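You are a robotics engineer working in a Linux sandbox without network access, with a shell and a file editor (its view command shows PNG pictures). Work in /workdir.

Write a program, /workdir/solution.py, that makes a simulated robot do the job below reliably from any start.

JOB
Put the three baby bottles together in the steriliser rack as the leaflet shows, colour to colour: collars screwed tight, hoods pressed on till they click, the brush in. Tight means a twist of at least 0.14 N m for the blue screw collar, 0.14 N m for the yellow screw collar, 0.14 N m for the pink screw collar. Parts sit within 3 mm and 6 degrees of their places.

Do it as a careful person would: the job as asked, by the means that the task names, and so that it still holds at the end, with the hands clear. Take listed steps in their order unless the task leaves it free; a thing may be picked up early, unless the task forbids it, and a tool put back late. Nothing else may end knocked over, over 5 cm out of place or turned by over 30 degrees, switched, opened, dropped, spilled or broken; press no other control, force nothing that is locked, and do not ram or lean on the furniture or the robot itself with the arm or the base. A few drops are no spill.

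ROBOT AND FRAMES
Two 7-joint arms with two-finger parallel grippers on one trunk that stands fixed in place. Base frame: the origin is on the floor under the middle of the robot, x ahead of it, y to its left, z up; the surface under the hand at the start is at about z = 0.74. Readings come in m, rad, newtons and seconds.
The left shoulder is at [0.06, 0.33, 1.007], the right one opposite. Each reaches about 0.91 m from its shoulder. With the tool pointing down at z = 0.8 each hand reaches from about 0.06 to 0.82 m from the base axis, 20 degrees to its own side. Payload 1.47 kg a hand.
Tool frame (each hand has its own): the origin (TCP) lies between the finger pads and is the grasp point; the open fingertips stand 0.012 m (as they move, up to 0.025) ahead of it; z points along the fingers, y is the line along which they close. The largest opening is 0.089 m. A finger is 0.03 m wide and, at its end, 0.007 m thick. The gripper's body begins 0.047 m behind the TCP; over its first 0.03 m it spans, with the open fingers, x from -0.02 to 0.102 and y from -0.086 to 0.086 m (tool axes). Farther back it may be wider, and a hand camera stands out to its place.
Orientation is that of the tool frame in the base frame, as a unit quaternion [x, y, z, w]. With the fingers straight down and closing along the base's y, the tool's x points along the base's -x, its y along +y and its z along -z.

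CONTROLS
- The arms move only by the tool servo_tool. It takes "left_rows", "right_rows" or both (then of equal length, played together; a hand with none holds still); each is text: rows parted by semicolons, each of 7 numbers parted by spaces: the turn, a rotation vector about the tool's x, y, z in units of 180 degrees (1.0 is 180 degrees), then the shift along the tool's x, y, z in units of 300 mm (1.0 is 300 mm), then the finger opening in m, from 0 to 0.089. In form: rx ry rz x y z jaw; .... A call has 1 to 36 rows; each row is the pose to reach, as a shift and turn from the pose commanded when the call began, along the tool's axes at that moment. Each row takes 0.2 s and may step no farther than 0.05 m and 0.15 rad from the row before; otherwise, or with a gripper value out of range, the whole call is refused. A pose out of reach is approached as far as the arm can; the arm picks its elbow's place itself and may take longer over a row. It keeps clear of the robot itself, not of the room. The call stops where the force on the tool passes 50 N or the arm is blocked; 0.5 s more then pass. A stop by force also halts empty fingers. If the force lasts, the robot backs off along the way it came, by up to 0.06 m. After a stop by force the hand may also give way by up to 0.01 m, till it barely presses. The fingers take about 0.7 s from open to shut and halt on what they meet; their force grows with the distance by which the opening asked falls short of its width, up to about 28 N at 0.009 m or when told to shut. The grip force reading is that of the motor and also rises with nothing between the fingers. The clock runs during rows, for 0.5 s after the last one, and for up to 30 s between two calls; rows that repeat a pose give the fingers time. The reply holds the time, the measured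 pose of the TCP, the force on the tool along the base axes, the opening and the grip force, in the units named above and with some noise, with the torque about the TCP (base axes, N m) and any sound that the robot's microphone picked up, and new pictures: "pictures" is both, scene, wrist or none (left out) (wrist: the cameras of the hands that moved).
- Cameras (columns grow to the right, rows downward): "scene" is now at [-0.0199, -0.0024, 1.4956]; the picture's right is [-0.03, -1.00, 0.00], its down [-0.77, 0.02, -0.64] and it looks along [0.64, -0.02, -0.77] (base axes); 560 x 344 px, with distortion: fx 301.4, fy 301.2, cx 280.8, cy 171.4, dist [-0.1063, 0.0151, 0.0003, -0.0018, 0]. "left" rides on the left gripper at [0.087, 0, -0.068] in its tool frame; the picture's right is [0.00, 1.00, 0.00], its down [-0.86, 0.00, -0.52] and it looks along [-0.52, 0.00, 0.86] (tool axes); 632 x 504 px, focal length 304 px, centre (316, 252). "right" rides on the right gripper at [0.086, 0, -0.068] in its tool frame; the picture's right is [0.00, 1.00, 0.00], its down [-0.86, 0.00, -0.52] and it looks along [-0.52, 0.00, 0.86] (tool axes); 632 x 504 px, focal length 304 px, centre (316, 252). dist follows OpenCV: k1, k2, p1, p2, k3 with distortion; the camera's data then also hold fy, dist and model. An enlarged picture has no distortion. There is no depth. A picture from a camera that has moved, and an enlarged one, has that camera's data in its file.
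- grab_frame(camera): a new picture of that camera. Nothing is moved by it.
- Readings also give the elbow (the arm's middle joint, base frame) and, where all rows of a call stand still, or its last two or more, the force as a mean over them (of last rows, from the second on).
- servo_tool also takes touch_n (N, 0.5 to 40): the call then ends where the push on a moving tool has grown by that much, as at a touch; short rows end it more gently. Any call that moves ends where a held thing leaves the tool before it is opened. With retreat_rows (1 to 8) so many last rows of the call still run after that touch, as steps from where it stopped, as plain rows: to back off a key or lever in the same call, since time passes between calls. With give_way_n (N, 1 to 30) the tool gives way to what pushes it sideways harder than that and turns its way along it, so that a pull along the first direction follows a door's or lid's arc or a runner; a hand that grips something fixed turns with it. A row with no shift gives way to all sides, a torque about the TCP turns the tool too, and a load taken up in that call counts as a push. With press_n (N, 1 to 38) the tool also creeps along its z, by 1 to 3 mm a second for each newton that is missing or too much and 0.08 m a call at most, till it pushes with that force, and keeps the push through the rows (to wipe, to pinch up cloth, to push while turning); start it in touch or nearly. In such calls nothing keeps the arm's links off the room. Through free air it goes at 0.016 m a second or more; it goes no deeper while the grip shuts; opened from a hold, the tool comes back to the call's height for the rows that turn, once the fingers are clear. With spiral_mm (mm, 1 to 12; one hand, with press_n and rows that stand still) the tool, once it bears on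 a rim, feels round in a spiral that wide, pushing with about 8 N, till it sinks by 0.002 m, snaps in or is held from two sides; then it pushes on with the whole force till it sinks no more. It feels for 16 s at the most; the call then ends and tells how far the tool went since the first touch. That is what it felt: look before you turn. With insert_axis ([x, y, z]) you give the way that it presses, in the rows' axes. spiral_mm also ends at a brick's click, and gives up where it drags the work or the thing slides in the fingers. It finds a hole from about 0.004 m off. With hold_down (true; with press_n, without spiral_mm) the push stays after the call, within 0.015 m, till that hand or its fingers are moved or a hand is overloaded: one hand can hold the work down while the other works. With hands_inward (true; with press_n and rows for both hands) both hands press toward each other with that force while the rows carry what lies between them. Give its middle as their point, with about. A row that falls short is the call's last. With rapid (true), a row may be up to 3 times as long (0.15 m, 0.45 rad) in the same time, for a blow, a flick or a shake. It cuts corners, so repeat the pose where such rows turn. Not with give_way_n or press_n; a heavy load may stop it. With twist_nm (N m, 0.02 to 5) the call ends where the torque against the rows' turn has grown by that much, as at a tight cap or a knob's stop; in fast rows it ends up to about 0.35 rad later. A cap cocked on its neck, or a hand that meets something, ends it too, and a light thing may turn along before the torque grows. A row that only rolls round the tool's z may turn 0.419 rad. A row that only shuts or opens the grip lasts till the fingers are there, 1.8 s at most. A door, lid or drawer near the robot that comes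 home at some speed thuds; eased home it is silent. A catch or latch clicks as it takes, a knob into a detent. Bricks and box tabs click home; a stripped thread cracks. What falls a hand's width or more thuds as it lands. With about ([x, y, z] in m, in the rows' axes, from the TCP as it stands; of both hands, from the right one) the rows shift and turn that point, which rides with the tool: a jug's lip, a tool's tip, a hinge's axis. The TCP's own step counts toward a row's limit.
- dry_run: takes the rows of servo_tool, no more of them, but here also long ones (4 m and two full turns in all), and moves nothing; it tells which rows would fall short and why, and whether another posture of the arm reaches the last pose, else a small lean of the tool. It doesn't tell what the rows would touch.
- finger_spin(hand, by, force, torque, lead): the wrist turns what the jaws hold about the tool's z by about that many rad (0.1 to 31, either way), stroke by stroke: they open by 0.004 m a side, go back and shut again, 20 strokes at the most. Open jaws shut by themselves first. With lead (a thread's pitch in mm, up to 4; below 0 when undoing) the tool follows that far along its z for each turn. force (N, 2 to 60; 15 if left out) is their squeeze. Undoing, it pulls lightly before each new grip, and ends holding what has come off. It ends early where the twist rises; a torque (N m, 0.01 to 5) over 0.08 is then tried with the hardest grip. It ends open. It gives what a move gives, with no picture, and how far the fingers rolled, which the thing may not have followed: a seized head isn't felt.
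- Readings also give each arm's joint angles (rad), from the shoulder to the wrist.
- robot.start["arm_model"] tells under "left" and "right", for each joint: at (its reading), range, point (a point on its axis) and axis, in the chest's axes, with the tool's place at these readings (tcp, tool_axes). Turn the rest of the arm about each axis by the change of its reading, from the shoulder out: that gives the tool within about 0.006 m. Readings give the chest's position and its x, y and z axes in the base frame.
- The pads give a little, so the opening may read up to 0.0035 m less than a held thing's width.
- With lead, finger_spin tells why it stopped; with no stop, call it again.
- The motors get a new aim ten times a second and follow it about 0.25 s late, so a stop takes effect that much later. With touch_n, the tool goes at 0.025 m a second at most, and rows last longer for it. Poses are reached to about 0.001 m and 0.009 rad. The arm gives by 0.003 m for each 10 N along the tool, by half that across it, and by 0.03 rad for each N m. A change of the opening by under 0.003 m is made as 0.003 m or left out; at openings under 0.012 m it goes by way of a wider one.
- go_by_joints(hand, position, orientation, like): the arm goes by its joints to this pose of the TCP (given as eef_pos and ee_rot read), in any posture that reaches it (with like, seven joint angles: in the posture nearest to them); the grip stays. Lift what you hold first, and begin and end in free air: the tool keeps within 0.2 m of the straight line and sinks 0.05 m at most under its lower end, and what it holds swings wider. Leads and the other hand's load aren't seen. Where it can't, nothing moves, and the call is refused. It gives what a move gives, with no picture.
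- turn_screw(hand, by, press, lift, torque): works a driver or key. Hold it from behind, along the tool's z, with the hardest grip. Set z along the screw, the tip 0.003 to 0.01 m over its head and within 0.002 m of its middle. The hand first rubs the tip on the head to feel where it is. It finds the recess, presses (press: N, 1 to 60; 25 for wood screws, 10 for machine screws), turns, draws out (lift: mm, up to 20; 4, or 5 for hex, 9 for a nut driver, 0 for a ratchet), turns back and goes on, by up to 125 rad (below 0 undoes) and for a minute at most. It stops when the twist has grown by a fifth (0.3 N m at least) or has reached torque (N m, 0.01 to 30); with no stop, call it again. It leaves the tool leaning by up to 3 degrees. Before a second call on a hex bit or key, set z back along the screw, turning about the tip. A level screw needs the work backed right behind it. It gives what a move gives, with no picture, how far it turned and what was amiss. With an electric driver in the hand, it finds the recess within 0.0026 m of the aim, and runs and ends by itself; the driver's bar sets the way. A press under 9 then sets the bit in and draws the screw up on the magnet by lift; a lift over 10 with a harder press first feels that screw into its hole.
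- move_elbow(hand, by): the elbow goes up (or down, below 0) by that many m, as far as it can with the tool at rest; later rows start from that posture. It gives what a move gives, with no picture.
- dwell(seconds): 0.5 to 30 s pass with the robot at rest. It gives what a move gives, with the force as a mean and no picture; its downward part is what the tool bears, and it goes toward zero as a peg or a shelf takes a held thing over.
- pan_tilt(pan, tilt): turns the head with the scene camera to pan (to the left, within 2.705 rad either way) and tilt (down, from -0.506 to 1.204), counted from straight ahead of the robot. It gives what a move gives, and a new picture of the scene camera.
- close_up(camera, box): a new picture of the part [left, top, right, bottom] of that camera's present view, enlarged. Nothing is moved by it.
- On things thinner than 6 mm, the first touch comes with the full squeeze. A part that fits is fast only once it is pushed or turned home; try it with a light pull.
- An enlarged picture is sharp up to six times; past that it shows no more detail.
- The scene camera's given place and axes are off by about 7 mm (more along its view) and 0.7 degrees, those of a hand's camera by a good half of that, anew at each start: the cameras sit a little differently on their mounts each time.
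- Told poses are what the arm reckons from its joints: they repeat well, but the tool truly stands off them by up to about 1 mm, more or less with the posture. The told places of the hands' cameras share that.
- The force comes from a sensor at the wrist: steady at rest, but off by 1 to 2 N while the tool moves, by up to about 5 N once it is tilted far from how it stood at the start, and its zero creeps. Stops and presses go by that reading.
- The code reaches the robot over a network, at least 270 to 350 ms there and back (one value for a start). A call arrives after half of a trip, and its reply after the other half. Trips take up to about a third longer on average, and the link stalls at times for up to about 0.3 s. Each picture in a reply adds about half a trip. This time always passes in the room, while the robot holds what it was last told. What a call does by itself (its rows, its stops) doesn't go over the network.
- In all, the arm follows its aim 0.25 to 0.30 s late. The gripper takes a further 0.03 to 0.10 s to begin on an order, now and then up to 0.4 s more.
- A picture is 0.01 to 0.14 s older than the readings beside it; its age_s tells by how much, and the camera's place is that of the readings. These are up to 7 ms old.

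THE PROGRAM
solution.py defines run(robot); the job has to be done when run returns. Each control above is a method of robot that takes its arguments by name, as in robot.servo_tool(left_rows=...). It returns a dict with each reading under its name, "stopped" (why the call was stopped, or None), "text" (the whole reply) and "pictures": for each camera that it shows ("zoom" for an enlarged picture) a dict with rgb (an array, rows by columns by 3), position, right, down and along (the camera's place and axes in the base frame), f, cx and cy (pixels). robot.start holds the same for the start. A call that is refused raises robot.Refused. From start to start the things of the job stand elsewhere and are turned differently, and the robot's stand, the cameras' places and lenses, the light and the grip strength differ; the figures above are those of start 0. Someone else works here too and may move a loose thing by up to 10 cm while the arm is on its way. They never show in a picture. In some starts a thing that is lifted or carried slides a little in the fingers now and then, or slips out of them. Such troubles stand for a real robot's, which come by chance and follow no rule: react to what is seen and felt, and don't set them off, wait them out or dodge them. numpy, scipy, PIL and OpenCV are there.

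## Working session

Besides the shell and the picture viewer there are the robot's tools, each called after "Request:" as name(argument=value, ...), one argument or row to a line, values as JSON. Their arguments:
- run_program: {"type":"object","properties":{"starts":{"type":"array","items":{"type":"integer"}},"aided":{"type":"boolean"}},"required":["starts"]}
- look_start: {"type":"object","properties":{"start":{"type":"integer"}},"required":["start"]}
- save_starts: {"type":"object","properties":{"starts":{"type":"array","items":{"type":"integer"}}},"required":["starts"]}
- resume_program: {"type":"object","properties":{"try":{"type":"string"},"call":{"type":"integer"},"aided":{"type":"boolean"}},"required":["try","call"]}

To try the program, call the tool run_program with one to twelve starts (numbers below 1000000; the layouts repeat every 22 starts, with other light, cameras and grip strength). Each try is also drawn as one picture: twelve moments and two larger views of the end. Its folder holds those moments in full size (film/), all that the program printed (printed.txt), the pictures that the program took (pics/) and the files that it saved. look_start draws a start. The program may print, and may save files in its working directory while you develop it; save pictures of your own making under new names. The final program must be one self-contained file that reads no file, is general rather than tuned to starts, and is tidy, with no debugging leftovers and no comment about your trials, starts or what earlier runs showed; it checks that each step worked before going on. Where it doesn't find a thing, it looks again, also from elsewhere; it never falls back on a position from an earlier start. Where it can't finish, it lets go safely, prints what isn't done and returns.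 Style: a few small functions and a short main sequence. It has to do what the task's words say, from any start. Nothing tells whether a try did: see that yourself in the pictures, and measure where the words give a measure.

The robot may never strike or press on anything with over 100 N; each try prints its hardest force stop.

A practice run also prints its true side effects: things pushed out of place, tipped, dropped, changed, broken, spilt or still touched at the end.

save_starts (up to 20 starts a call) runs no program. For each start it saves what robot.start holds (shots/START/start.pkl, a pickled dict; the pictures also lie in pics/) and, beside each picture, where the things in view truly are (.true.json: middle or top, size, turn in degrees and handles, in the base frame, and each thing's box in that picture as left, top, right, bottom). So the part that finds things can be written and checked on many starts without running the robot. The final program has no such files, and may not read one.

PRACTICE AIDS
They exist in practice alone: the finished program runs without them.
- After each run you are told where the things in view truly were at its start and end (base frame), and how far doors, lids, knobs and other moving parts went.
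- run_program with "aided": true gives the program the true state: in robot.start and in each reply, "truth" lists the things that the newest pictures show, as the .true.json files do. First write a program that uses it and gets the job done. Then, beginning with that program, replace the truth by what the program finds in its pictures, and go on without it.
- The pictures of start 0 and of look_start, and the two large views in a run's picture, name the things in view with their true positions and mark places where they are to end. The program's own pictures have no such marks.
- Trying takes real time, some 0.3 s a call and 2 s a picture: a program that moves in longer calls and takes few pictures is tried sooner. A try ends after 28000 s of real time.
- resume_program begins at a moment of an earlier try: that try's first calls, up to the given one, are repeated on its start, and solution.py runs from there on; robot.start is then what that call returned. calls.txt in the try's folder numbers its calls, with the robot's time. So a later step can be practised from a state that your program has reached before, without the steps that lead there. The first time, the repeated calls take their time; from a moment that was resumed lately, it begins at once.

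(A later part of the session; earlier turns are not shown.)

```bash
cd /workdir; cat src/c_find.py src/d_arms.py
```

```text
# ---------------------------------------------------------------- finding

def rings(rack):
    return [Part('ring', colour, rack @ frame(p=Y * offset)) for colour, offset in SLOTS.items()]


def kinds_of(colour):
    return [kind for kind in RESTS if OWN_COLOURS.get(kind, colour if colour in SLOTS else None) == colour]


def best(pairs, count=None):
    return sorted(pairs, key=lambda pair: -pair[0])[:count]


def same(a, b):
    return a.kind == b.kind and norm(a.middle - b.middle) < .012


def sits(part, seat):
    """Whether the part is in its seat, as nearly as a picture tells."""
    x, y, z = part.middle - seat.middle
    return np.hypot(x, y) < .0045 and z < .009 and lean(part.pose) < .14


def overlap(a, b):
    """Whether two guesses explain the same patch of colour."""
    a, b = (carry(part.pose, part.shape.faces[part.shape.coloured, ::4].reshape(-1, 3)) for part in (a, b))
    return (norm(a[:, None] - b, axis=2).min(1) < .008).mean() > .2


def nearest(views, point, count=4):
    """The views that see the point from closest by."""
    return sorted((v for v in views if v.shows(point[None])[0]), key=lambda v: norm(v.eye - point))[:count]


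def find_board(views):
    """The pose of the green board's top, its y along the long side, or None."""
    grid = level_grid(BOARD_TOP)
    green = cv2.morphologyEx((votes(views, 'green', grid) > .5).astype(np.uint8), cv2.MORPH_OPEN, np.ones((3, 3)))
    if green.sum() < 5000:
        return None
    patch = max(cv2.findContours(green, cv2.RETR_EXTERNAL, cv2.CHAIN_APPROX_NONE)[0], key=cv2.contourArea)[:, 0]
    middle, size, angle = cv2.minAreaRect(grid[patch[:, 1], patch[:, 0], :2] * 1000)
    if np.abs(np.sort(size) / 1000 - BOARD * 2).max() < .03:
        return stance([*np.divide(middle, 1000), BOARD_TOP], 0, np.radians((angle + 45) % 90 - 45))


def find_leaflet(views, board):
    """Points on the leaflet, which leans behind the board; the three bottles drawn on it mark its middle."""
    slope = board @ stance([.176, 0, TABLE - BOARD_TOP], np.radians(30))
    y, z = np.meshgrid(np.arange(-.15, .2, .002), np.arange(.025, .11, .002))
    drawn = np.prod([votes(views, colour, carry(slope, np.stack([0 * y, y + offset / 3, z], -1))).mean(0) + .02
                     for colour, offset in SLOTS.items()], 0)
    middle = y[0, drawn >= drawn.max() * .9]
    y, z = np.meshgrid(np.arange(middle.min() - .215, middle.max() + .225, .012), np.arange(0, .32, .012))
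    return carry(slope, np.stack([0 * y, y, z], -1)).reshape(-1, 3)


def find_rack(views, found, last):
    """The pose of the foot of the rack's middle ring, its y toward the blue one, or None."""
    poses = [stance((a + b) / 2 + UP * RACK_TOP, 0, np.arctan2(*(b - a)[1::-1]) - np.pi / 2)
             for a, b in itertools.product(found['pink'], found['blue']) if abs(norm(b - a) - 2 * SLOTS['blue']) < .04]
    poses = [fit(rings(pose), views, STANDING, COARSE + FINE) @ pose for pose in poses + [last] if pose is not None]
    for score, pose in best([(agreement(rings(pose), views), pose) for pose in poses], 1):
        if score > .25:
            return stance([*pose[:2, 3], RACK_TOP], 0, rotvec(pose)[2])


class Scene:
    """What is known of the table: the fixed things, the rack, the jobs done and the loose parts.

    tried holds the tool poses that were used since a job last went well.
    """

    def __init__(self):
        self.board = self.rack = self.leaflet = None
        self.done, self.loose, self.tried = set(), [], []

    def without(self, parts):
        scene = copy.copy(self)
        scene.loose = [other for other in self.loose if not any(other is part for part in parts)]
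        return scene

    def seat(self, kind, slot):
        """The part in its place in the rack."""
        place = [0, SLOTS[slot], SEATS[kind]] if slot in SLOTS else SOCKET
        sunk = THREAD if kind == 'collar' and ('screwing', slot) in self.done else 0
        return Part(kind, OWN_COLOURS.get(kind, slot), self.rack @ frame(p=place - UP * sunk))

    def stack(self, slot):
        """The ring or the socket, and the parts in it from the bottom up."""
        base = [ring for ring in rings(self.rack) if ring.colour == slot] or [Part('socket', None, self.rack @ frame(p=SOCKET))]
        return base + [self.seat(kind, slot) for kind in SEATS if (kind, slot) in self.done]

    def landmarks(self):
        """The rings, the bottles in them and the topmost parts on those."""
        return [part for stack in map(self.stack, SLOTS) for part in stack[:2] + stack[2:][-1:]]

    def move_rack(self, motion):
        pose = motion @ self.rack
        self.rack = stance([*pose[:2, 3], RACK_TOP], 0, rotvec(pose)[2])

    def things(self, part=None):
        """Everything that stands on the table, apart from the part: what it is stacked with, and the rest."""
        pegs = [Part('peg', None, self.board @ frame(p=place)) for place in PEGS]
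        own, rest = [thing for slot in PLACES for thing in self.stack(slot)], self.loose + pegs
        if part is None:
            return [], own + rest
        near = [norm((thing.middle - part.middle)[:2]) < .02 for thing in own]
        rest += [thing for thing, is_near in zip(own, near) if not is_near]
        own = [thing for thing, is_near in zip(own, near) if is_near]
        return [[thing for thing in group if not same(thing, part)] for group in (own, rest)]

    def canopy(self):
        """The height of the tallest loose part."""
        return max([RACK_TOP] + [part.top for part in self.loose])

    def ground(self, points, margin=0.):
        """The height of the table, the board or the rack's plate under each point."""
        on_board = (np.abs(carry(inv(self.board), points)[..., :2]) < BOARD + margin).all(-1)
        on_rack = (np.abs(carry(inv(self.rack), points)[..., :2] - [.022, 0]) < PLATE + margin).all(-1)
        return np.where(on_rack, RACK_TOP, np.where(on_board, BOARD_TOP, TABLE))

    def gap(self, part, margin=0.):
        points = part.points
        return (points[:, 2] - self.ground(points, margin)).min()

    def settled(self, part, eye):
        """The part slid along the line of sight till it rests on the ground, if it nearly does."""
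        gap, ray = self.gap(part), part.middle - eye
        return part.at(moved(part.pose, -ray * gap / ray[2])) if abs(gap) < .005 else part

    def slot_under(self, point):
        """The ring or the socket over which the point lies, or None."""
        return next((slot for slot in PLACES if norm((self.stack(slot)[0].middle - point)[:2]) < .025), None)

    def score(self, part, views):
        """How well the part agrees with the views, and with resting on the ground unless it lies on a stack."""
        astray = 0 if self.slot_under(part.middle) else max(self.gap(part, .004), -self.gap(part, -.004)) - .002
        return agreement([part], views) - np.clip(30 * astray, 0, .2) + .12 * part.flat

    def explain(self, kind, colour, spot, views, flat):
        """The score and the pose of the best guess at a part over the spot: one that stands flat, or one that lies."""
        tried = []
        for tilt, aside, height in (rest for rest in RESTS[kind] if flat == (rest[0] % 180 == 0)):
            for heading in np.arange(0, 360, 30 if not flat else 60 if aside else 360):
                part = Part(kind, colour, stance(spot, *np.radians([tilt, heading])) @ frame(p=[aside, 0, -height]))
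                part = part.at(moved(part.pose, -UP * self.gap(part, -.004)))
                part = fitted(part, views[:3], STANDING if flat else RESTING, COARSE)
                tried.append((self.score(part, views), part))
        tried = [fitted(part, views, STANDING if flat else FREE, COARSE[-1:] + FINE) for _, part in best(tried, 3)]
        return best([(self.score(part, views), part) for part in tried], 1)

    def candidates(self, colour, spot, views):
        views, found = nearest(views, spot + UP * (BOARD_TOP + .02)), []
        for flat in (True, False):
            if not any(score > .82 for score, _ in found):
                found += [pair for kind in kinds_of(colour) for pair in self.explain(kind, colour, spot, views, flat)]
        return found

    def may_hold_part(self, spot):
        """Whether the spot lies on the table, off the leaflet and outside the rack's rings."""
        return (abs(carry(inv(self.board), spot)[1]) < .585 and norm((self.leaflet - spot)[:, :2], axis=1).min() > .012
                and all(norm((ring.pose[:3, 3] - spot)[:2]) > .03 for ring in rings(self.rack)))

    def wanted(self, part):
        """How many parts like this one have yet to be seated."""
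        return sum(job[0] == part.kind and job not in self.done and self.seat(*job).colour == part.colour for job in JOBS)

    def find_parts(self, views, found):
        """Finds the loose parts anew; those that still lie as they did need no search."""
        pairs = []
        for part in self.loose:
            near = nearest(views, part.middle)
            part = fitted(part, near, STANDING if part.flat else FREE)
            pairs.append((self.score(part, near), part))
        kept = [part for score, part in pairs if score > .65]
        for colour, places in found.items():
            for spot in filter(self.may_hold_part, places):
                if all(norm((part.points - spot)[:, :2], axis=1).min() > .015 for part in kept if part.colour == colour):
                    pairs += self.candidates(colour, spot, views)
        self.loose = []
        for score, part in best(pairs):
            alike = [other for other in self.loose if other.colour == part.colour]
            room = sum(other.kind == part.kind for other in alike) < self.wanted(part)
            if score > SURE and room and not any(overlap(part, other) for other in alike):
                self.loose.append(part)

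    def on_stack(self, kind, slot, views):
        """The part as the views show it in or about its seat, and how well they agree."""
        seat = self.seat(kind, slot)
        views = [view.among(self.things()[1], seat.middle) for view in nearest(views, seat.middle)]
        if kind == 'brush':  # the socket hides the knob's outline, but not its colour
            return seat, votes(views, seat.colour, carry(seat.pose, seat.shape.faces[seat.shape.coloured])).max()
        (score, motion), askew = (track([seat], views, doubt) for doubt in (SEATED, FREE))
        if askew[0] > score + (.02 if kind == 'vent' else .15):  # a vent's flat disc looks much the same askew
            score, motion = askew
        part = seat.at(motion @ seat.pose)
        return part, agreement([part], views, 1)

    def check_stack(self, slot, views):
        """Takes back the steps whose parts do not top the stack as they should; one that sits askew is loose again."""
        for seat in self.stack(slot)[:0:-1]:
            part, score = self.on_stack(seat.kind, slot, views)
            if score > GONE and sits(part, seat):
                break
            if score > GONE and (FASTENINGS.get(seat.kind), slot) in self.done:
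                self.done.remove((FASTENINGS[seat.kind], slot))
                break
            self.done -= {job for job in JOBS[JOBS.index((seat.kind, slot)):] if job[1] == slot}
            if score > SURE:
                self.loose.append(part)
                break

    def find_on_stacks(self, views):
        """Looks on the stacks for the parts that are missing from the table."""
        for kind, slot in filter(None, map(self.next_for, PLACES)):
            if kind in SEATS and sum(part.name == self.seat(kind, slot).name for part in self.loose) < self.wanted(self.seat(kind, slot)):
                part, score = self.on_stack(kind, slot, views)
                if score > SURE and sits(part, self.seat(kind, slot)):
                    self.done.add((kind, slot))
                elif score > SURE and not any(same(part, other) for other in self.loose):
                    self.loose.append(part)

    def next_for(self, slot):
        return next((job for job in JOBS if job[1] == slot and job not in self.done), None)

    def update(self, views):
        """Takes in a survey of the table; tells whether the board and the rack were found."""
        if self.board is None:
            self.board = find_board(views)
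        found = {colour: spots(views, colour) for colour in HUES if colour != 'green'}
        rack = find_rack(views, found, self.rack)
        if self.board is None or rack is None:
            return False
        self.rack, self.leaflet = rack, find_leaflet(views, self.board)
        for slot in PLACES:
            if all(self.slot_under(part.middle) != slot for part in self.loose):
                self.check_stack(slot, views)
        self.find_parts(views, found)
        self.find_on_stacks(views)
        return True
# ---------------------------------------------------------------- the arms

class Trouble(Exception):
    """A step did not go as planned."""


WRIST = .25  # how far the wrist lies behind the TCP


def strain(joints):
    """How awkward postures are: twisted, stretched, folded, or with the wrist straight or bent backward."""
    elbow, wrist = joints[..., 3], joints[..., 5]
    excess = 2 * np.maximum([1 - elbow, elbow - 2.5, .4 - np.abs(wrist)], 0).sum(0)
    possible = (np.abs(joints[..., 4::2]) < 2.4).all(-1) & (elbow > .62)
    return np.where(possible, joints ** 2 @ [0, 0, .3, 0, .08, 0, .08] + excess + .8 * (wrist < 0), np.inf)


class Arm:
    """The kinematics of one arm, for many postures at once."""

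    def __init__(self, start, name):
        model, chest = start['arm_model'][name], frame(np.transpose(start['chest axes']), start['chest position'])
        self.zero, self.limits = np.array(model['at']), np.transpose(model['range'])
        self.pivots, axes = carry(chest, model['point']), model['axis'] @ chest[:3, :3].T
        self.axes = axes / norm(axes, axis=1, keepdims=True)
        self.tool = chest @ frame(Rotation.from_matrix(np.transpose(model['tool_axes'])).as_matrix(), model['tcp'])
        self.shoulder, self.side = self.pivots[0], np.sign(self.pivots[0, 1])

    def forward(self, joints):
        """The tool's poses, and a point on each joint's axis with its direction."""
        T, pivots, axes = np.tile(np.eye(4), (len(joints), 1, 1)), [], []
        for pivot, axis, angle in zip(self.pivots, self.axes, (joints - self.zero).T):
            pivots.append(T[:, :3, :3] @ pivot + T[:, :3, 3])
            axes.append(T[:, :3, :3] @ axis)
            T[:, :3, :3] = T[:, :3, :3] @ turn(axis * angle[:, None])
            T[:, :3, 3] = pivots[-1] - T[:, :3, :3] @ pivot
        return T @ self.tool, np.stack(pivots, 1), np.stack(axes, 1)

    def approach(self, goals, joints):
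        """Postures with the elbow up, sought from the given ones, and whether each reaches its goal."""
        free = np.ones((len(goals), 7), bool)
        for left in range(18, 0, -1):
            tools, pivots, axes = self.forward(joints)
            error = np.c_[4 * (goals - tools)[:, :3, 3], rotvec(goals[:, :3, :3] @ tools[:, :3, :3].transpose(0, 2, 1))]
            slopes = np.dstack([4 * np.cross(axes, tools[:, None, :3, 3] - pivots), axes]) * free[..., None]
            pull = -joints * np.eye(7)[2] * .3 * (left > 8)
            weights = np.linalg.solve(slopes.transpose(0, 2, 1) @ slopes + .003 * np.eye(6),
                                      (error - (slopes * pull[..., None]).sum(1))[..., None])
            step = pull + (slopes @ weights)[..., 0]
            joints = joints + step / np.maximum(1, 2 * np.abs(step).max(1, keepdims=True))
            joints[:, 6] = (joints[:, 6] + np.pi) % (2 * np.pi) - np.pi
            within = np.clip(joints[:, :6], self.limits[0, :6] + .13, self.limits[1, :6] - .13)
            free[:, :6] &= (within == joints[:, :6]) | (left > 8)
            joints[:, :6] = within
        return joints, norm(error, axis=1) < .008

    def solve(self, goals):
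        """The easiest posture for each goal and its strain, which is infinite where the goal is out of reach."""
        way = goals[:, :3, 3] - WRIST * goals[:, :3, 2] - self.shoulder
        turned = np.outer(np.arctan2(way[:, 1], way[:, 0]) * self.axes[0, 2], np.eye(7)[0])
        joints, reached = zip(*(self.approach(goals, turned + [0, .3, 0, 2, 0, wrist, 0]) for wrist in (1.2, -1.2)))
        strains = np.where(reached, strain(np.array(joints)), np.inf)
        return np.array(joints)[strains.argmin(0), np.arange(len(goals))], strains.min(0)

    def links(self, joints):
        """Balls (x, y, z, radius) that cover the arm from the shoulder to the wrist."""
        tools, pivots, axes = self.forward(joints)
        shoulder, elbow, wrist, flange = (pivots[:, i, None] for i in (1, 3, 5, 6))
        forearm = axes[:, 4, None] * (axes[:, 4, None] * (elbow - wrist)).sum(-1, keepdims=True)
        centres = np.hstack([shoulder + (elbow - shoulder) * [[.33], [.67], [1]], wrist + forearm * [[.8], [.6], [.4], [.2]],
                             wrist + axes[:, 5, None] * [[-.035], [.035]],
                             flange - tools[:, None, :3, 2] * [[.04], [.085]]])
        return np.dstack([centres, 0 * centres[..., 0] + [.08, .08, .11, .1, .08, .075, .06, .055, .055, .05, .055]])

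    def body(self, tool, joints, width):
        """Balls that cover the arm and its gripper."""
        return np.vstack([self.links(joints[None])[0], balls(carry(tool, wireframe(gripper_boxes(width), .01)), .002)])


def steps(start, goals, stride, swing):
    """Poses from start through the goals, no farther apart than stride and swing."""
    path = []
    for a, b in zip([start, *goals], goals):
        spin, shift = rotvec(inv(a) @ b), (b - a)[:3, 3]
        count = int(max(norm(shift) / stride, norm(spin) / swing)) + 1
        path += [moved(a @ frame(turn(spin * share)), shift * share) for share in np.arange(1, count + 1) / count]
    return path


def close(a, b, distance, angle):
    return norm((a - b)[:3, 3]) < distance and norm(rotvec(inv(a) @ b)) < angle


class Hand(Arm):
    """An arm with its gripper and camera.

    aim and jaw are the commanded pose and opening, and engaged tells whether the fingers are down among the things.
    held is the carried part in the tool frame, span its width where it is gripped, and origin the part as it lay before.
    """

    def __init__(self, rig, name):
        super().__init__(rig.state, name)
        self.rig, self.name, self.jaw, self.span, self.held, self.origin = rig, name, WIDE, 0, None, None
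        self.aim, self.rest, self.engaged = self.pose, pointing([.3, .38 * self.side, 1.06]), False
        picture = rig.state['pictures'][name]
        self.mount, self.gains = find_mount(picture, self.width), white_balance(picture['rgb'])

    def read(self, key):
        return np.array(self.rig.state[f'{self.name}_{key}'])

    pose = property(lambda self: frame(Rotation.from_quat(self.read('ee_rot')).as_matrix(), self.read('eef_pos')))
    joints = property(lambda self: self.read('joint angles'))
    width = property(lambda self: float(self.read('grip_width')))
    other = property(lambda self: self.rig.hands[self is self.rig.hands[0]])

    def boxes(self):
        """The gripper and what it carries, as boxes in the tool frame."""
        load = [[self.held.points.min(0), self.held.points.max(0)]] if self.held else []
        return np.array([*gripper_boxes(max(self.width, self.jaw)), *load])

    def posture(self, goal):
        return self.solve(goal[None])[0][0]

    def route(self, start, end, goal):
        """The poses that the tool passes on its way to the goal as the joints turn evenly from start to end."""
        path = self.forward(np.linspace(start, end, 21))[0]
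        legs = inv(path[:-1]) @ path[1:]
        count = int(20 * max(norm(rotvec(legs), axis=1).max() / .135, norm(legs[:, :3, 3], axis=1).max() / .042)) + 2
        return [*self.forward(np.linspace(start, end, count))[0][1:-1], goal]

    def beeline(self, goal):
        """Poses on the straight line to the goal, turning the way that the joints allow."""
        path = np.array(self.route(self.joints, self.posture(goal), goal))
        path[:, :3, 3] = np.linspace(self.aim[:3, 3], goal[:3, 3], len(path) + 1)[1:]
        return path

    def move(self, *goals, **options):
        return self.rig.play({self: goals}, **options)

    def grip(self, jaw):
        self.jaw, aim = jaw, self.aim
        self.move(aim)
        self.aim = aim

    def swing(self, goal, posture):
        """Goes by the joints to the goal in this posture; tells whether the arm found a way."""
        try:
            self.rig.call('go_by_joints', hand=self.name, position=goal[:3, 3].tolist(), like=posture.tolist(),
                          orientation=Rotation.from_matrix(goal[:3, :3]).as_quat().tolist())
        except self.rig.robot.Refused:
            return False
        if stopped := self.arrive(goal):
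            raise Trouble(stopped)
        return True

    def arrive(self, goal):
        """Takes note of how a move to the goal has ended, and returns why it was stopped, if it was.

        A hand that is shut on something fixed gives way to it, but is still commanded to the goal.
        """
        stopped, braced = self.rig.state['stopped'], self.engaged and not self.jaw and not self.held
        self.aim = goal if not stopped and (braced or close(self.pose, goal, .0012, .015)) else self.pose
        if stopped and 'left the tool' in stopped:
            self.held = None
            raise Trouble(stopped)
        return stopped

    def view(self):
        """The picture that came with the last move."""
        return View(self.rig.state['pictures'][self.name], self.read('eef_pos'), self.width, self.mount, self.gains)


class Rig:
    """The robot with its two hands, its latest readings and the number of snaps that it has heard."""

    def __init__(self, robot):
        self.robot, self.state, self.snaps = robot, robot.start, 0
        self.hands = Hand(self, 'left'), Hand(self, 'right')

    def call(self, control, **arguments):
        self.state = getattr(self.robot, control)(**arguments)
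        self.snaps += 'snap' in self.state['text'].partition('heard')[2]

    def play(self, goals, look=False, wait=0, stride=.048, swing=.148, **limits):
        """Takes each hand through its goals. Tells whether one of the limits stopped it; any other stop is a trouble."""
        paths = {hand: steps(hand.aim, poses, stride, swing) for hand, poses in goals.items()}
        count = max(map(len, paths.values())) + wait + look
        paths = {hand: np.array(path + path[-1:] * (count - len(path))) for hand, path in paths.items()}
        while count:
            turned = np.max([norm(rotvec(inv(hand.aim) @ path), axis=1) for hand, path in paths.items()], 0)
            n = min(36, count, *np.flatnonzero(turned > 3))
            rows = {f'{hand.name}_rows': ';'.join(' '.join(f'{v:.6f}' for v in [*rotvec(T) / np.pi, *T[:3, 3] / .3, hand.jaw])
                                                  for T in inv(hand.aim) @ path[:n]) for hand, path in paths.items()}
            self.call('servo_tool', pictures='wrist' if look and n == count else 'none', **rows, **limits)
            stopped = [hand.arrive(path[n - 1]) for hand, path in paths.items()][0]
            if stopped and not limits:
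                raise Trouble(stopped)
            if stopped or any(not close(hand.aim, path[n - 1], .03, .3) for hand, path in paths.items()):
                return bool(stopped)
            paths, count = {hand: path[n:] for hand, path in paths.items()}, count - n
        return False
```

```bash
cd /workdir; cat src/e_plan.py
```

```text
# ---------------------------------------------------------------- planning

# Where each kind can be gripped, in mm: the width there, the height on its axis, how far the fingertips pass that
# point and how far a slanted finger keeps toward the top; then a cost for the less secure places.
HOLDS = {'brush': [(22, 92, 14, 0, 0), (16, 55, 10, 0, .3)],
         'bottle': [(55, 72, 15, 0, 0), (40, 105, 7, 0, .8), (55, 25, 12, 0, .3)],
         'vent': [(40, 60.5, 8, 0, 0), (40, 60.5, 8, 10, .1), (40, 60.5, 5.5, 0, .3), (40, 60.5, 5.5, 10, .5),
                  (40, 60.5, 5.5, -10, .5), (17, 72.5, 6, 11, .8)],
         'teat': [(30, 14, 5, 11, 0), (11, 37, 5, 0, 1)],
         'collar': [(52, 13, 9, 0, 0), (52, 16, 6, 0, .3), (52, 7, 6, 0, .6)],
         'hood': [(49, 15, 10, 0, 0), (49, 19, 6, 0, .3)]}
STEADYING = [(55, 58, 12, 0, 0), (55, 68, 12, 0, 0)]
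SETTLING, TURNING, PRESSING = HOLDS['vent'][-1:], HOLDS['collar'][:1], [(0, 43, 0, 0, 0)]
# The last stretch over which a part is twisted as it goes into its seat.
TWISTS = {'brush': .022, 'bottle': .033, 'collar': .018, 'hood': .013}
GAP, TILT, SPINS, SLANTS = .005, 1.75, np.arange(24) * np.pi / 12, np.r_[0:181:15, 97]
Grasp = namedtuple('Grasp', 'pose width cost')
Way = namedtuple('Way', 'cost hand grasp tool joints')
NO_WAY = Way(np.inf, None, None, None, None)
LAST_RESORT = 20  # the cost from which a detour is preferred


def clearance(tools, boxes, obstacles):
    """For each tool pose, the distance from the boxes to the nearest of the balls, up to 3 cm."""
    least = np.full(len(tools), .03)
    obstacles = obstacles[norm(obstacles[:, :3] - tools[:, :3, 3].mean(0), axis=1) < .45 + np.ptp(tools[:, :3, 3], axis=0).sum() / 2]
    local, reach = (obstacles[:, :3] - tools[:, None, :3, 3]) @ tools[:, :3, :3], obstacles[:, 3:] + .03
    i, j = np.nonzero(((local > boxes[:, 0].min(0) - reach) & (local < boxes[:, 1].max(0) + reach)).all(2))
    out = np.maximum(boxes[:, 0] - local[i, j, None], local[i, j, None] - boxes[:, 1])
    np.minimum.at(least, i, (norm(np.maximum(out, 0), axis=2) + np.minimum(out.max(2), 0)).min(1) - obstacles[j, 3])
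    return least


def sweep(width, gap):
    """The space that the gripper needs to come up to a part and close on it."""
    return gripper_boxes(width, gap) - [[0, 0, .08], [0, 0, 0]]


def hover(tool):
    return moved(backed(tool, .08), UP * .04)


def cloud(parts):
    return balls(np.vstack([np.zeros((0, 3))] + [part.points for part in parts]), 0)


def grasps(part, holds=None, slants=SLANTS):
    """The tool poses in the part's frame that close on it at the holds, slanted from its axis by so many degrees."""
    found, own = [], cloud([part.at(np.eye(4))])
    for (*lengths, cost), slant, flip in itertools.product(holds or HOLDS[part.kind], slants, (0, np.pi)):
        width, height, depth, aside = np.divide(lengths, 1000)
        pose = pointing(UP * height, 0, slant) @ frame(p=[aside * np.sin(np.radians(slant)), 0, depth - fingertip(width)])
        if (slant % 180 or not flip) and clearance(spun(pose, flip)[None], sweep(width, 0), own)[0] > -.0015:
            end_on = norm((spun(pose, flip) @ CAMERA)[:2, 3]) < .06
            vague = part.kind == 'teat' and (end_on or 45 < slant < 97)  # too poorly seen for its narrow fit
            found.append(Grasp(spun(pose, flip), width, cost + .4 * end_on + LAST_RESORT * vague))
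    return found


def surroundings(scene, things):
    """Balls that stand for the things, the leaflet, the edges of the board and the rack, and the robot's trunk."""
    rims = [carry(pose, wireframe([np.array([[*-half, -.001], [*half, 0]])], .012))
            for pose, half in ((scene.board, BOARD), (scene.rack @ frame(p=X * .022), PLATE))]
    return np.vstack([cloud(things), balls(np.vstack(rims), 0), balls(scene.leaflet, .008),
                      balls(np.linspace(UP * .7, UP * 1.6, 15), .06)])


def room(scene, tools, boxes, obstacles):
    """The clearance of the boxes at each tool pose from the obstacles, the ground and the wall."""
    points = corners(boxes) @ tools[:, :3, :3].transpose(0, 2, 1) + tools[:, None, :3, 3]
    least = np.minimum(points[..., 2] - scene.ground(points), WALL - carry(inv(scene.board), points)[..., 1]).min(1)
    if (above := least > -.005).any():
        least[above] = np.minimum(least[above], clearance(tools[above], boxes, obstacles))
    return least


def elbow_room(scene, hand, joints, obstacles):
    """The clearance of the arm in each posture from the obstacles, the ground and the wall."""
    links = hand.links(joints)
    centres = links[..., :3]
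    gaps = np.minimum(centres[..., 2] - scene.ground(centres, .04), WALL - carry(inv(scene.board), centres)[..., 1])
    for radius in np.unique(obstacles[:, 3]):
        tree = KDTree(obstacles[obstacles[:, 3] == radius, :3])
        gaps = np.minimum(gaps, tree.query(centres, distance_upper_bound=.3)[0] - radius)
    return (gaps - links[..., 3]).min(1)


def effort(scene, hand, tools, obstacles):
    """The postures for the tool poses and the strain of coming to them from above; infinite where the arm cannot."""
    joints, strains = hand.solve(tools)
    above, reached = hand.approach(np.array([hover(tool) for tool in tools]), joints)
    clear = np.minimum(*(elbow_room(scene, hand, each, obstacles) for each in (joints, above))) > 0
    return joints, np.where(reached & clear & (np.abs(above - joints).max(1) < .8), np.maximum(strains, strain(above)), np.inf)


def ways(scene, hand, part, options, beside=None, twisting=False, apart=-.002):
    """For each grasp and each spin about the part's axis, the way for the hand to hold the part where it is.

    Ways that are blocked or out of reach cost infinity; a hand that carries the part already is allowed a little more.
    beside is the other arm's body, if that isn't at rest. apart is how far the fingers keep from the part's stack.
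    """
    own, rest = scene.things(part)
    if beside is None:
        beside = hand.other.body(hand.other.rest, hand.other.posture(hand.other.rest), WIDE) + [0, 0, 0, .04]
    obstacles, own = np.vstack([surroundings(scene, rest), beside]), cloud(own)
    pose = part.pose if np.sin(lean(part.pose)) < .1 else stance(part.pose[:3, 3], lean(part.pose), np.arctan2(*part.pose[1::-1, 2]))
    tools = np.array([spun(pose, spin) for spin in SPINS]) @ np.array([grasp.pose for grasp in options])[:, None]
    rooms = np.array([np.minimum(room(scene, row, boxes, obstacles), 3 * (clearance(row, boxes, own) - apart))
                      for row, boxes in zip(tools, (sweep(grasp.width, GAP) for grasp in options))])
    tilts = np.pi - lean(tools)
    costs, joints = np.full(rooms.shape, np.inf), np.zeros((*rooms.shape, 7))
    free = (rooms > .001 - .004 * bool(hand.held)) & (tilts < TILT + .2 * bool(hand.held))
    if free.any():
        joints[free], costs[free] = effort(scene, hand, tools[free], obstacles)
    costs += tilts ** 2 + 2 * np.clip(1 - rooms / .012, 0, 1) ** 2 + [[grasp.cost] for grasp in options]
    if twisting:
        costs = np.max([np.roll(costs, shift, 1) for shift in (-1, 0, 1)], 0)
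    costs += .08 * np.abs(joints - hand.joints).max(-1)
    costs += sum(norm((tools - tool) * [1, 1, 1, 10], axis=(2, 3)) < .5 for tool in scene.tried)
    return [[Way(cost, hand, grasp, *way) for cost, *way in zip(*row)] for grasp, *row in zip(options, costs, tools, joints)]


def cheapest(options):
    """The way or plan that costs least."""
    return min(options, key=lambda option: option[0], default=NO_WAY)


def placings(scene, hand, goal, options):
    """For each grasp, the best way to hold a part at the goal."""
    return [cheapest(row) for row in ways(scene, hand, goal, options, twisting=goal.kind in TWISTS and goal.flat)]


def plan_move(scene, rig, part, goal):
    """The best way to take the part so that the same grasp can hold it at the goal, at the cost of both."""
    options, plans = grasps(part), []
    for hand in rig.hands:
        takes = [take for take in map(cheapest, ways(scene, hand, part, options, apart=.001)) if take.cost < np.inf]
        puts = placings(scene.without([part]), hand, goal, [take.grasp for take in takes]) if takes else []
        plans += [take._replace(cost=take.cost + put.cost) for take, put in zip(takes, puts)]
    return cheapest(plans)


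def resting_places(scene, part):
    """The part on free places away from the rack: upright if it can stand, or lying with its top toward the robot."""
    places = carry(scene.board, list(itertools.product((-.24, -.08, .02), (-.32, -.24, .24, .32), [0])))
    places = [place for place in sorted(places, key=lambda place: norm(place - part.middle))
              if all(norm((place - thing.middle)[:2]) > .1 for thing in scene.things(part)[1])]
    lying = min((rest[0] for rest in RESTS[part.kind]), key=lambda tilt: abs(tilt - 90))
    attitudes = [(0, 0)] * (part.kind != 'vent') + [(lying, heading) for heading in (180, 120, 240, 60, 300)]
    for attitude, place in itertools.product(attitudes, places[:3]):
        goal = part.at(stance(place, *np.radians(attitude)) @ frame(p=-UP * part.shape.height / 2))
        yield goal.at(moved(goal.pose, -UP * scene.gap(goal)))


def plan_shift(scene, rig, part, seat=None):
    """A way to take the part and a place to lay it down; given a seat, one from which it can be taken there."""
    if min(cheapest(sum(ways(scene, hand, part, grasps(part)), [])).cost for hand in rig.hands) < np.inf:
        for goal in resting_places(scene, part):
            way = plan_move(scene, rig, part, goal)
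            if way.cost < np.inf and (not seat or plan_move(scene.without([part]), rig, goal, seat).cost < LAST_RESORT):
                return way, goal
    return NO_WAY, None


def hindrance(scene, plan, places, spare=None):
    """A loose part near the places, other than the spare one, that keeps plan(scene) from finding a good way, or None."""
    near = sorted(scene.without([spare]).loose, key=lambda part: norm(part.middle - places, axis=1).min())[:4]
    return next((part for n, part in enumerate(near, 1) if plan(scene.without(near[:n]))[0] < LAST_RESORT), None)


def plan_screwing(scene, rig, slot):
    """The way to steady the bottle, the way to grip its collar with the other hand, and the angle of a stroke."""
    bottle, collar, plans = scene.seat('bottle', slot), scene.seat('collar', slot), []
    for holder in rig.hands:
        rows = ways(scene, holder, bottle, grasps(bottle, STEADYING, (56, 64, 72, 80)))
        for hold in (way for row in rows for way in sorted(row, key=lambda way: way.cost)[:2] if way.cost < np.inf):
            beside = holder.body(hold.tool, hold.joints, hold.grasp.width)
            turns = ways(scene, holder.other, collar, grasps(collar, TURNING, [0]), beside)[0]
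            for start, count in itertools.product(range(len(SPINS)), (3, 4, 5, 6, 7)):
                cost = hold.cost + max(turns[start - i].cost for i in range(count + 1)) + 16 / count
                plans.append((cost, hold, turns[start], SPINS[count]))
    return cheapest([*plans, (np.inf, None, None, 0)])


def lifted(hand, pose, level):
    """The pose raised to the level, and drawn toward the shoulder by as much as that would stretch the arm."""
    wrist, rise = backed(pose, WRIST)[:3, 3] - hand.shoulder, max(level - pose[2, 3], 0)
    radius = np.sqrt(max(norm(wrist) - rise / 4, .64) ** 2 - (wrist[2] + rise) ** 2)
    return moved(pose, [*wrist[:2] * min(radius / norm(wrist[:2]) - 1, 0), rise])


def swing_room(scene, hand, start, end, obstacles):
    """The room to spare in a swing of the joints, which must also pass over every loose part wherever it may be."""
    joints = np.linspace(start, end, 19)
    path, boxes = hand.forward(joints)[0], hand.boxes()
    points, chord = path[:, :3, 3], np.linspace(*path[[0, -1], :3, 3], 19)
    return min((path[:, 2, :3] @ corners(boxes).T + points[:, 2:]).min() - scene.canopy(),
               room(scene, path, boxes, obstacles).min(), elbow_room(scene, hand, joints, obstacles).min() + .01,
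               points[:, 2].min() - chord[:, 2].min() + .06, .2 - norm(points - chord, axis=1).max())


def plan_swings(scene, hand, goal, posture):
    """Poses and postures from over the hand to over the goal: the fewest and lowest that leave room to spare."""
    other, plans = hand.other, []
    obstacles = np.vstack([surroundings(scene, scene.things()[1]), other.body(other.pose, other.joints, other.width)])
    lowest = min(hand.aim[2, 3], goal[2, 3])
    for count, level in itertools.product((2, 3, 4), np.arange(lowest, max(lowest + .01, 1.15), .025)):
        ends = np.array([lifted(hand, pose, level) for pose in (hand.aim, goal)])
        seeds = np.linspace(*hand.approach(ends, np.array([hand.joints, posture]))[0], count)
        poses = hand.forward(seeds)[0]
        poses[:, :3, 3], poses[[0, -1]] = np.linspace(*ends[:, :3, 3], count), ends
        postures, reached = hand.approach(poses, seeds)
        if reached[1:].all():
            spare = min(swing_room(scene, hand, *leg, obstacles) for leg in zip(postures, postures[1:]))
            plans.append((spare, poses, postures))
            if spare > .02:
                break
    if not plans:
        raise Trouble(f'the {hand.name} arm finds no way')
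    return best(plans)[0][1:]
```

```bash
cd /workdir; cat src/f_steps.py
```

```text
# ---------------------------------------------------------------- moving and looking

TOUCH = 6  # the force that ends a guarded move
# Where the left and the right hand look from in a survey: x, y, z, yaw and pitch.
STATIONS = [((.55, .24, 1.03, -90, 0), (.55, -.14, 1.03, 90, 0)), ((.62, .45, 1., 0, 30), (.58, -.06, 1., 0, 30)),
            ((.6, .18, 1., 0, 30), (.63, -.34, 1., 0, 30)), ((.56, .08, 1.07, 0, 5), (.55, -.36, 1.03, 0, 10)),
            ((.46, .36, 1., 0, 10), (.46, -.24, 1., 0, 10)), ((.47, .24, 1.02, -15, 37), (.47, -.12, 1.02, 15, 37))]
SHIFTS = np.array([[0, 0, 0], [-.04, .04, .03], [.02, -.05, .05], [-.08, 0, .08]])


def survey(scene, rig, attempt, views=()):
    """Looks the table over with both hands, from other places at each attempt."""
    views, shift = list(views), SHIFTS[attempt % len(SHIFTS)]
    for hand in rig.hands:
        hand.jaw = WIDE
    for station in STATIONS:
        goals = [pointing(place[:3] + shift, *place[3:]) for place in station]
        rig.play({hand: hand.beeline(goal) for hand, goal in zip(rig.hands, goals)}, look=True)
        views += [hand.view() for hand in rig.hands]
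    if not scene.update(views):
        raise Trouble('the rack is not to be seen')
    for hand in rig.hands:
        hand.rest[1, 3] = np.clip(scene.board[1, 3] + .41 * hand.side, -.52, .52)


def travel(scene, hand, goal, posture, look=False):
    """Takes the hand over all that stands between to the goal, in a posture like the given one.

    Where the arm will not go by its joints, as with some loads, the tool is led along the same path.
    """
    if not close(hand.aim, goal, .08, .2):
        poses, postures = plan_swings(scene, hand, goal, posture)
        if not close(hand.aim, poses[0], .001, .01):
            hand.move(poses[0])
        by_joints = True
        for start, end, pose in zip(postures, postures[1:], poses[1:]):
            if not (by_joints := by_joints and hand.swing(pose, end)):
                hand.move(*hand.route(start, end, pose))
    if look or not close(hand.aim, goal, .002, .02):
        hand.move(goal, look=look)
    if not close(hand.pose, goal, .01, .08):
        raise Trouble(f'the {hand.name} hand falls short')


def park(scene, hand):
    if not close(hand.aim, hand.rest, .02, .2):
        travel(scene, hand, hand.rest, hand.posture(hand.rest))


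def creep(hand, *goals, look=False):
    """Moves slowly where nothing should be touched."""
    if hand.move(*goals, look=look, touch_n=TOUCH):
        raise Trouble(f'something is in the way of the {hand.name} hand')


def view_of(scene, hand):
    """The hand's newest picture, with all that may hide something in it."""
    view = hand.view().among(scene.things()[1], hand.pose[:3, 3])
    view.screens.append((hand.other.pose, gripper_boxes(hand.other.width)))
    if hand.held:
        view.things.append(hand.held.at(view.tool @ hand.held.pose))
    return view


def sight(parts, views, doubt, unseen=0):
    """The motion that takes the parts to where the views show them; the last view must not speak against it.

    unseen is the agreement that counts if next to nothing of them is in sight.
    """
    motion = track(parts, views, doubt)[1]
    found = [part.at(motion @ part.pose) for part in parts]
    if min(agreement(found, views, unseen), agreement(found, views[-1:], 1)) < LIKELY:
        raise Trouble(f'the {parts[0].name} is not where it was')
    return motion


def measure(hand, doubt=HELD):
    """Finds how the carried part sits in the fingers, which squash it if it is soft, and whether it has slipped."""
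    view, squash = hand.view(), hand.width / hand.span
    if squash < .5:
        hand.held = None
        raise Trouble(f'the {hand.origin.name} has slipped out')
    shaped = view.tool @ np.diag([1, squash if hand.held.kind in SOFT else 1, 1, 1])
    guesses = [(LIKELY, hand.held.pose), (agreement([hand.held.at(shaped @ hand.held.pose)], [view]), hand.held.pose)]
    for each, tilt, penalty in (doubt, 0, 0), (SLIPPED, 0, .05), (SLIPPED, -.2, .06), (SLIPPED, .2, .06):
        pose = frame(turn(Y * tilt)) @ hand.held.pose
        score, motion = track([hand.held.at(shaped @ pose)], [view], each, view.tool)
        guesses.append((score - penalty, inv(view.tool) @ motion @ view.tool @ pose))
    hand.held = hand.held.at(best(guesses)[0][1])


# ---------------------------------------------------------------- taking and putting

# How far over their seats these parts may stop when held by their wide ends; they drop in when let go.
SHORT = {'vent': .02, 'teat': .017}
NUDGES = .0015 * np.array([0 * X, X, -X, Y, -Y])


def reach(scene, way, part, doubt):
    """Brings the fingers to the part, steering by two looks at it, and returns the part as it was seen."""
    hand, grasp, views = way.hand, inv(part.pose) @ way.tool, []
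    scene.tried.append(way.tool)
    hand.span, hand.jaw = way.grasp.width, way.grasp.width and way.grasp.width + 2 * GAP
    above, aside = hover(way.tool), way.tool[:3, 1] * .085
    aside *= np.sign(aside @ (hand.shoulder - above[:3, 3])) * part.end_on((above @ CAMERA)[:3, 3])
    travel(scene, hand, moved(above, aside), way.joints, look=True)
    views.append(view_of(scene, hand))
    part = part.at(sight([part], views, doubt) @ part.pose)
    if aside.any():
        hand.move(hover(part.pose @ grasp))
    hand.engaged = True
    creep(hand, backed(part.pose @ grasp, .045), look=True)
    views.append(view_of(scene, hand))
    part = scene.settled(part.at(sight([part], views, doubt) @ part.pose), views[-1].eye)
    touched = hand.move(backed(part.pose @ grasp, .04), part.pose @ grasp, touch_n=TOUCH)
    if not close(hand.pose, part.pose @ grasp, .005, .1):
        raise Trouble(f'the fingers cannot get at the {part.name}')
    if touched:
        hand.move(backed(hand.aim, .002))
    return part


def grab(scene, way, part, doubt):
    """Closes the fingers on the part and returns it in the tool frame."""
    hand, part = way.hand, reach(scene, way, part, doubt)
    hand.grip(0)
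    if not .6 * hand.span < hand.width < hand.span + .004:
        raise Trouble(f'the fingers missed the {part.name}')
    return part.at(inv(hand.pose) @ part.pose)


def draw_back(hand):
    """Takes the fingers back and up, or straight up if the arm is too short for that, ending with a picture."""
    hand.held, hand.engaged, goal = None, False, hover(hand.aim)
    hand.move(goal, stride=.02, look=True)
    if not close(hand.pose, goal, .03, .3):
        hand.move(moved(hand.aim, UP * .08), stride=.02, look=True)


def let_go(hand):
    hand.grip(min(max(hand.span, hand.width) + 2 * GAP, WIDE))
    draw_back(hand)


def take(scene, way, part):
    hand = way.hand
    park(scene, hand.other)
    hand.held, hand.origin = grab(scene, way, part, STANDING if part.flat else RESTING), part
    scene.loose = [other for other in scene.loose if other is not part]
    hand.move(moved(hand.aim, UP * .05), stride=.02, look=True)
    measure(hand, HELD if part.flat else SLIPPED)


def holding(scene, hand, goal):
    """The best way to hold the carried part at the goal."""
    options = [Grasp(inv(spun(hand.held.pose, spin)), hand.span, 0) for spin in SPINS[:6] / 6]
    return feasible(cheapest(placings(scene, hand, goal, options)), goal)


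def aligned(tool, held, goal):
    """The tool pose nearest to this one that brings the carried part onto the goal's axis and foot."""
    axes = (tool @ held.pose)[:3, :3]
    return frame(turn(np.cross(axes[:, 2], goal[:3, 2])) @ axes, goal[:3, 3]) @ inv(held.pose)


def line_up(scene, way, seat, slot, rise):
    """Steers the carried part to just over the stack by two looks, and returns the tool pose for the seat."""
    hand, tool, views = way.hand, way.tool, []
    travel(scene, hand, moved(backed(tool, .045), UP * (rise + .03)), way.joints, look=True)
    for last in (False, True):
        measure(hand)
        views.append(view_of(scene, hand))
        scene.move_rack(sight(scene.landmarks(), views, STACKED, unseen=1))
        if seat.kind == 'teat':  # it has the least play, so it goes by its own vent
            scene.move_rack(fit(scene.stack(slot)[-1:], views, STACKED))
        if last and slot in SLOTS and agreement(scene.stack(slot)[-1:], views, 1) < GONE:
            raise Trouble(f'the {seat.name} has nothing to go onto')
        tool = aligned(tool, hand.held, scene.seat(seat.kind, slot).pose)
        creep(hand, moved(tool, UP * rise), look=not last)
    return tool


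def sink(hand, tool, held, twist):
    """Lowers the held part till it bears, twisting to and fro over the last stretch; tells how far short it stops."""
    goal, heights = tool @ held.pose, np.arange(twist, -.0041, -.0015) if twist else [-.004]
    swings = itertools.cycle(np.array([0, 1, 2, 1, 0, -1, -2, -1]) * (.135 if twist else 0))
    hand.move(*[moved(spun(goal, swing), UP * height) @ inv(held.pose) for height, swing in zip(heights, swings)], touch_n=TOUCH)
    return (hand.pose - tool)[2, 3]


def put(scene, hand, kind, slot):
    """Sets the carried part into its seat and lets go."""
    seat = scene.seat(kind, slot)
    way = holding(scene, hand, seat)
    scene.tried.append(way.tool)
    rise = max(part.top for part in scene.stack(slot)) - seat.pose[2, 3] + .01
    short = SHORT.get(kind, .004) if hand.span > .02 else .004
    for nudge in NUDGES:
        tool = line_up(scene, way, seat, slot, rise)
        if sink(hand, moved(tool, nudge), hand.held, TWISTS.get(kind, 0)) < short:
            scene.done.add((kind, slot))
            return let_go(hand)
        hand.move(moved(hand.aim, UP * (rise - (hand.aim - tool)[2, 3])), stride=.01)
    raise Trouble(f'the {seat.name} does not go in')


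def set_down(scene, hand, goal):
    """Lowers the carried part onto the table at the goal, or else on a free place, and lets go."""
    for goal in itertools.chain([] if scene.slot_under(goal.middle) else [goal], resting_places(scene, goal)):
        with contextlib.suppress(Trouble):
            way = holding(scene, hand, goal)
            travel(scene, hand, moved(way.tool, UP * .05), way.joints)
            break
    if hand.held:
        hand.move(moved(hand.aim, -UP * (scene.gap(hand.held.at(hand.aim @ hand.held.pose)) + .004)), touch_n=TOUCH)
        scene.loose.append(hand.held.at(hand.pose @ hand.held.pose))
    let_go(hand)


def shift(scene, rig, part, seat=None):
    """Moves a loose part, if it can, to a free place from where it can be taken to the seat; the job then starts anew."""
    way, goal = plan_shift(scene, rig, part, seat)
    if goal:
        take(scene, way, part)
        set_down(scene, way.hand, goal)
        raise Trouble(f'the {part.name} had to be moved first')


def from_above(scene, rig, part, holds):
    """The best way to come straight down on a seated part, once the other hand is parked."""
    rows = [ways(scene, hand, part, grasps(part, holds, [0]), twisting=True)[0] for hand in rig.hands]
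    way = feasible(cheapest(sum(rows, [])), part)
    park(scene, way.hand.other)
    return way


def settle(scene, rig, slot):
    """Twists a vent home by its stem, since one that has dropped in may stick askew; returns the hand that did so."""
    vent = scene.seat('vent', slot)
    way = from_above(scene, rig, vent, SETTLING)
    held = grab(scene, way, vent, STACKED)
    sink(way.hand, way.hand.aim, held, .006)
    let_go(way.hand)
    return way.hand


def inspect(scene, hand, kind, slot):
    """Checks in the hand's newest picture that the job just done has left its part in place."""
    scene.check_stack(slot, [view_of(scene, hand)])
    if (kind, slot) not in scene.done:
        raise Trouble('the part does not sit in its place')


def feasible(way, part):
    if way.cost == np.inf:
        raise Trouble(f'there is no way to handle the {part.name}')
    return way


# ---------------------------------------------------------------- the steps of the leaflet

TIGHT, MOST_TURNS = .22, 3.5  # the twist aimed at in N m, and more turns than a collar ever needs


def assemble(scene, rig, kind, slot):
    """Brings a loose part to its seat. If no one grasp will do, a part in the way or the part itself is moved first."""
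    seat, snaps = scene.seat(kind, slot), rig.snaps
    parts = [part for part in scene.loose if part.name == seat.name]
    parts = [part for part in parts if scene.slot_under(part.middle) == slot] or parts
    if not parts:
        raise Trouble(f'no {seat.name} is to be seen')
    way, part = min(((plan_move(scene, rig, part, seat), part) for part in parts), key=lambda plan: plan[0].cost)
    if way.cost >= LAST_RESORT:
        other = hindrance(scene, lambda scene: plan_move(scene, rig, part, seat), [part.middle, seat.middle], part)
        if other:
            shift(scene, rig, other)
        shift(scene, rig, part, seat)
    hand = feasible(way, part).hand
    take(scene, way, part)
    put(scene, hand, kind, slot)
    if kind == 'vent' and hand.span > .02:
        hand = settle(scene, rig, slot)
    if kind == 'hood' and rig.snaps > snaps:
        scene.done.add(('pressing', slot))
    inspect(scene, hand, kind, slot)


def threaded(tool, angle):
    """The pose of a tool that points down, once it has turned with a collar by the angle."""
    return moved(spun(tool, angle), -UP * PITCH * angle / (2 * np.pi))


def stroke(hand, angle):
    """Grips the collar and turns it by the angle at most; tells whether it got tight.

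    A stop by twist turns the tool back a little, so the turn goes on in short plain steps once the collar resists.
    """
    start, zero, twist, careful = hand.aim, hand.read('moment')[2], 0, 0
    hand.grip(0)
    if abs(hand.width - hand.span) > .004:
        raise Trouble('the fingers missed the collar')
    while twist < TIGHT and (left := angle - rotvec(inv(start) @ hand.aim)[2]) > .03:
        if careful or twist > .06:
            hand.move(threaded(hand.aim, .07))
            twist, careful = hand.read('moment')[2] - zero, max(careful - 1, 0)
        else:
            careful = 2 * hand.move(threaded(hand.aim, left), swing=.13, twist_nm=.08)
    return twist >= TIGHT


def screw(scene, rig, slot):
    """Tightens a collar stroke by stroke while the other hand steadies the bottle."""
    bottle, collar = scene.seat('bottle', slot), scene.seat('collar', slot)
    cost, hold, way, angle = plan_screwing(scene, rig, slot)
    if cost == np.inf and (other := hindrance(scene, lambda scene: plan_screwing(scene, rig, slot), [bottle.middle - X * .1])):
        shift(scene, rig, other)
    hand = feasible(way if cost < np.inf else NO_WAY, collar).hand
    park(scene, hand)
    grab(scene, hold, bottle, STACKED)
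    reach(scene, way, collar, STACKED)
    start = hand.aim
    for turned in np.arange(angle, MOST_TURNS * 2 * np.pi, angle):
        if stroke(hand, angle):
            break
        hand.grip(hand.span + 2 * GAP)
        hand.move(moved(start, -UP * min(THREAD, PITCH * turned / (2 * np.pi))))
    else:
        raise Trouble(f'the {collar.name} does not get tight')
    scene.done.add(('screwing', slot))
    let_go(hand)
    inspect(scene, hand, 'screwing', slot)
    park(scene, hand)
    let_go(hold.hand)


def press(scene, rig, slot):
    """Pushes a hood down with the shut fingers till it is heard to snap on."""
    hood, snaps = scene.seat('hood', slot), rig.snaps
    way = from_above(scene, rig, hood, PRESSING)
    reach(scene, way, hood, STACKED)
    for force in (24, 32):
        if rig.snaps == snaps:
            way.hand.move(way.hand.aim, wait=14, press_n=force)
    draw_back(way.hand)
    if rig.snaps == snaps:
        raise Trouble(f'the {hood.name} does not click')
    scene.done.add(('pressing', slot))
    inspect(scene, way.hand, 'pressing', slot)


def withdraw(scene, rig):
    """Frees both hands, the empty and the upper one first, and parks them."""
    for hand in sorted(rig.hands, key=lambda hand: (bool(hand.held), -hand.aim[2, 3])):
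        if hand.held:
            set_down(scene, hand, hand.origin)
        elif hand.engaged:
            let_go(hand)
        park(scene, hand)


def next_job(scene, failures):
    """The job to do now: of the leaflet's first unfinished step, the one that has failed least."""
    left = [job for job in JOBS if job not in scene.done]
    return min((job for job in left if job[0] == left[0][0]), key=failures.count, default=None)


def perform(scene, rig, kind, slot):
    if kind == 'screwing':
        screw(scene, rig, slot)
    elif kind == 'pressing':
        press(scene, rig, slot)
    else:
        assemble(scene, rig, kind, slot)


def run(robot):
    """Does the jobs in turn. The table is surveyed at first, after each trouble, and at last to check the work."""
    rig, scene, failures = Rig(robot), Scene(), []
    views = [hand.view() for hand in rig.hands]
    for attempt in range(20):
        job = next_job(scene, failures)
        if failures.count(job) == 5:
            break
        try:
            if scene.rack is not None:
                withdraw(scene, rig)
            survey(scene, rig, attempt, [] if attempt else views)
            if not next_job(scene, failures):
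                break
            while job := next_job(scene, failures):
                perform(scene, rig, *job)
                scene.tried.clear()
        except Trouble as trouble:
            print(f'{job}: {trouble}')
            failures.append(job)
    if scene.rack is not None:
        with contextlib.suppress(Trouble):
            withdraw(scene, rig)
    print('Not done:', ', '.join(f'{kind} ({slot})' for kind, slot in JOBS if (kind, slot) not in scene.done) or 'nothing')
```

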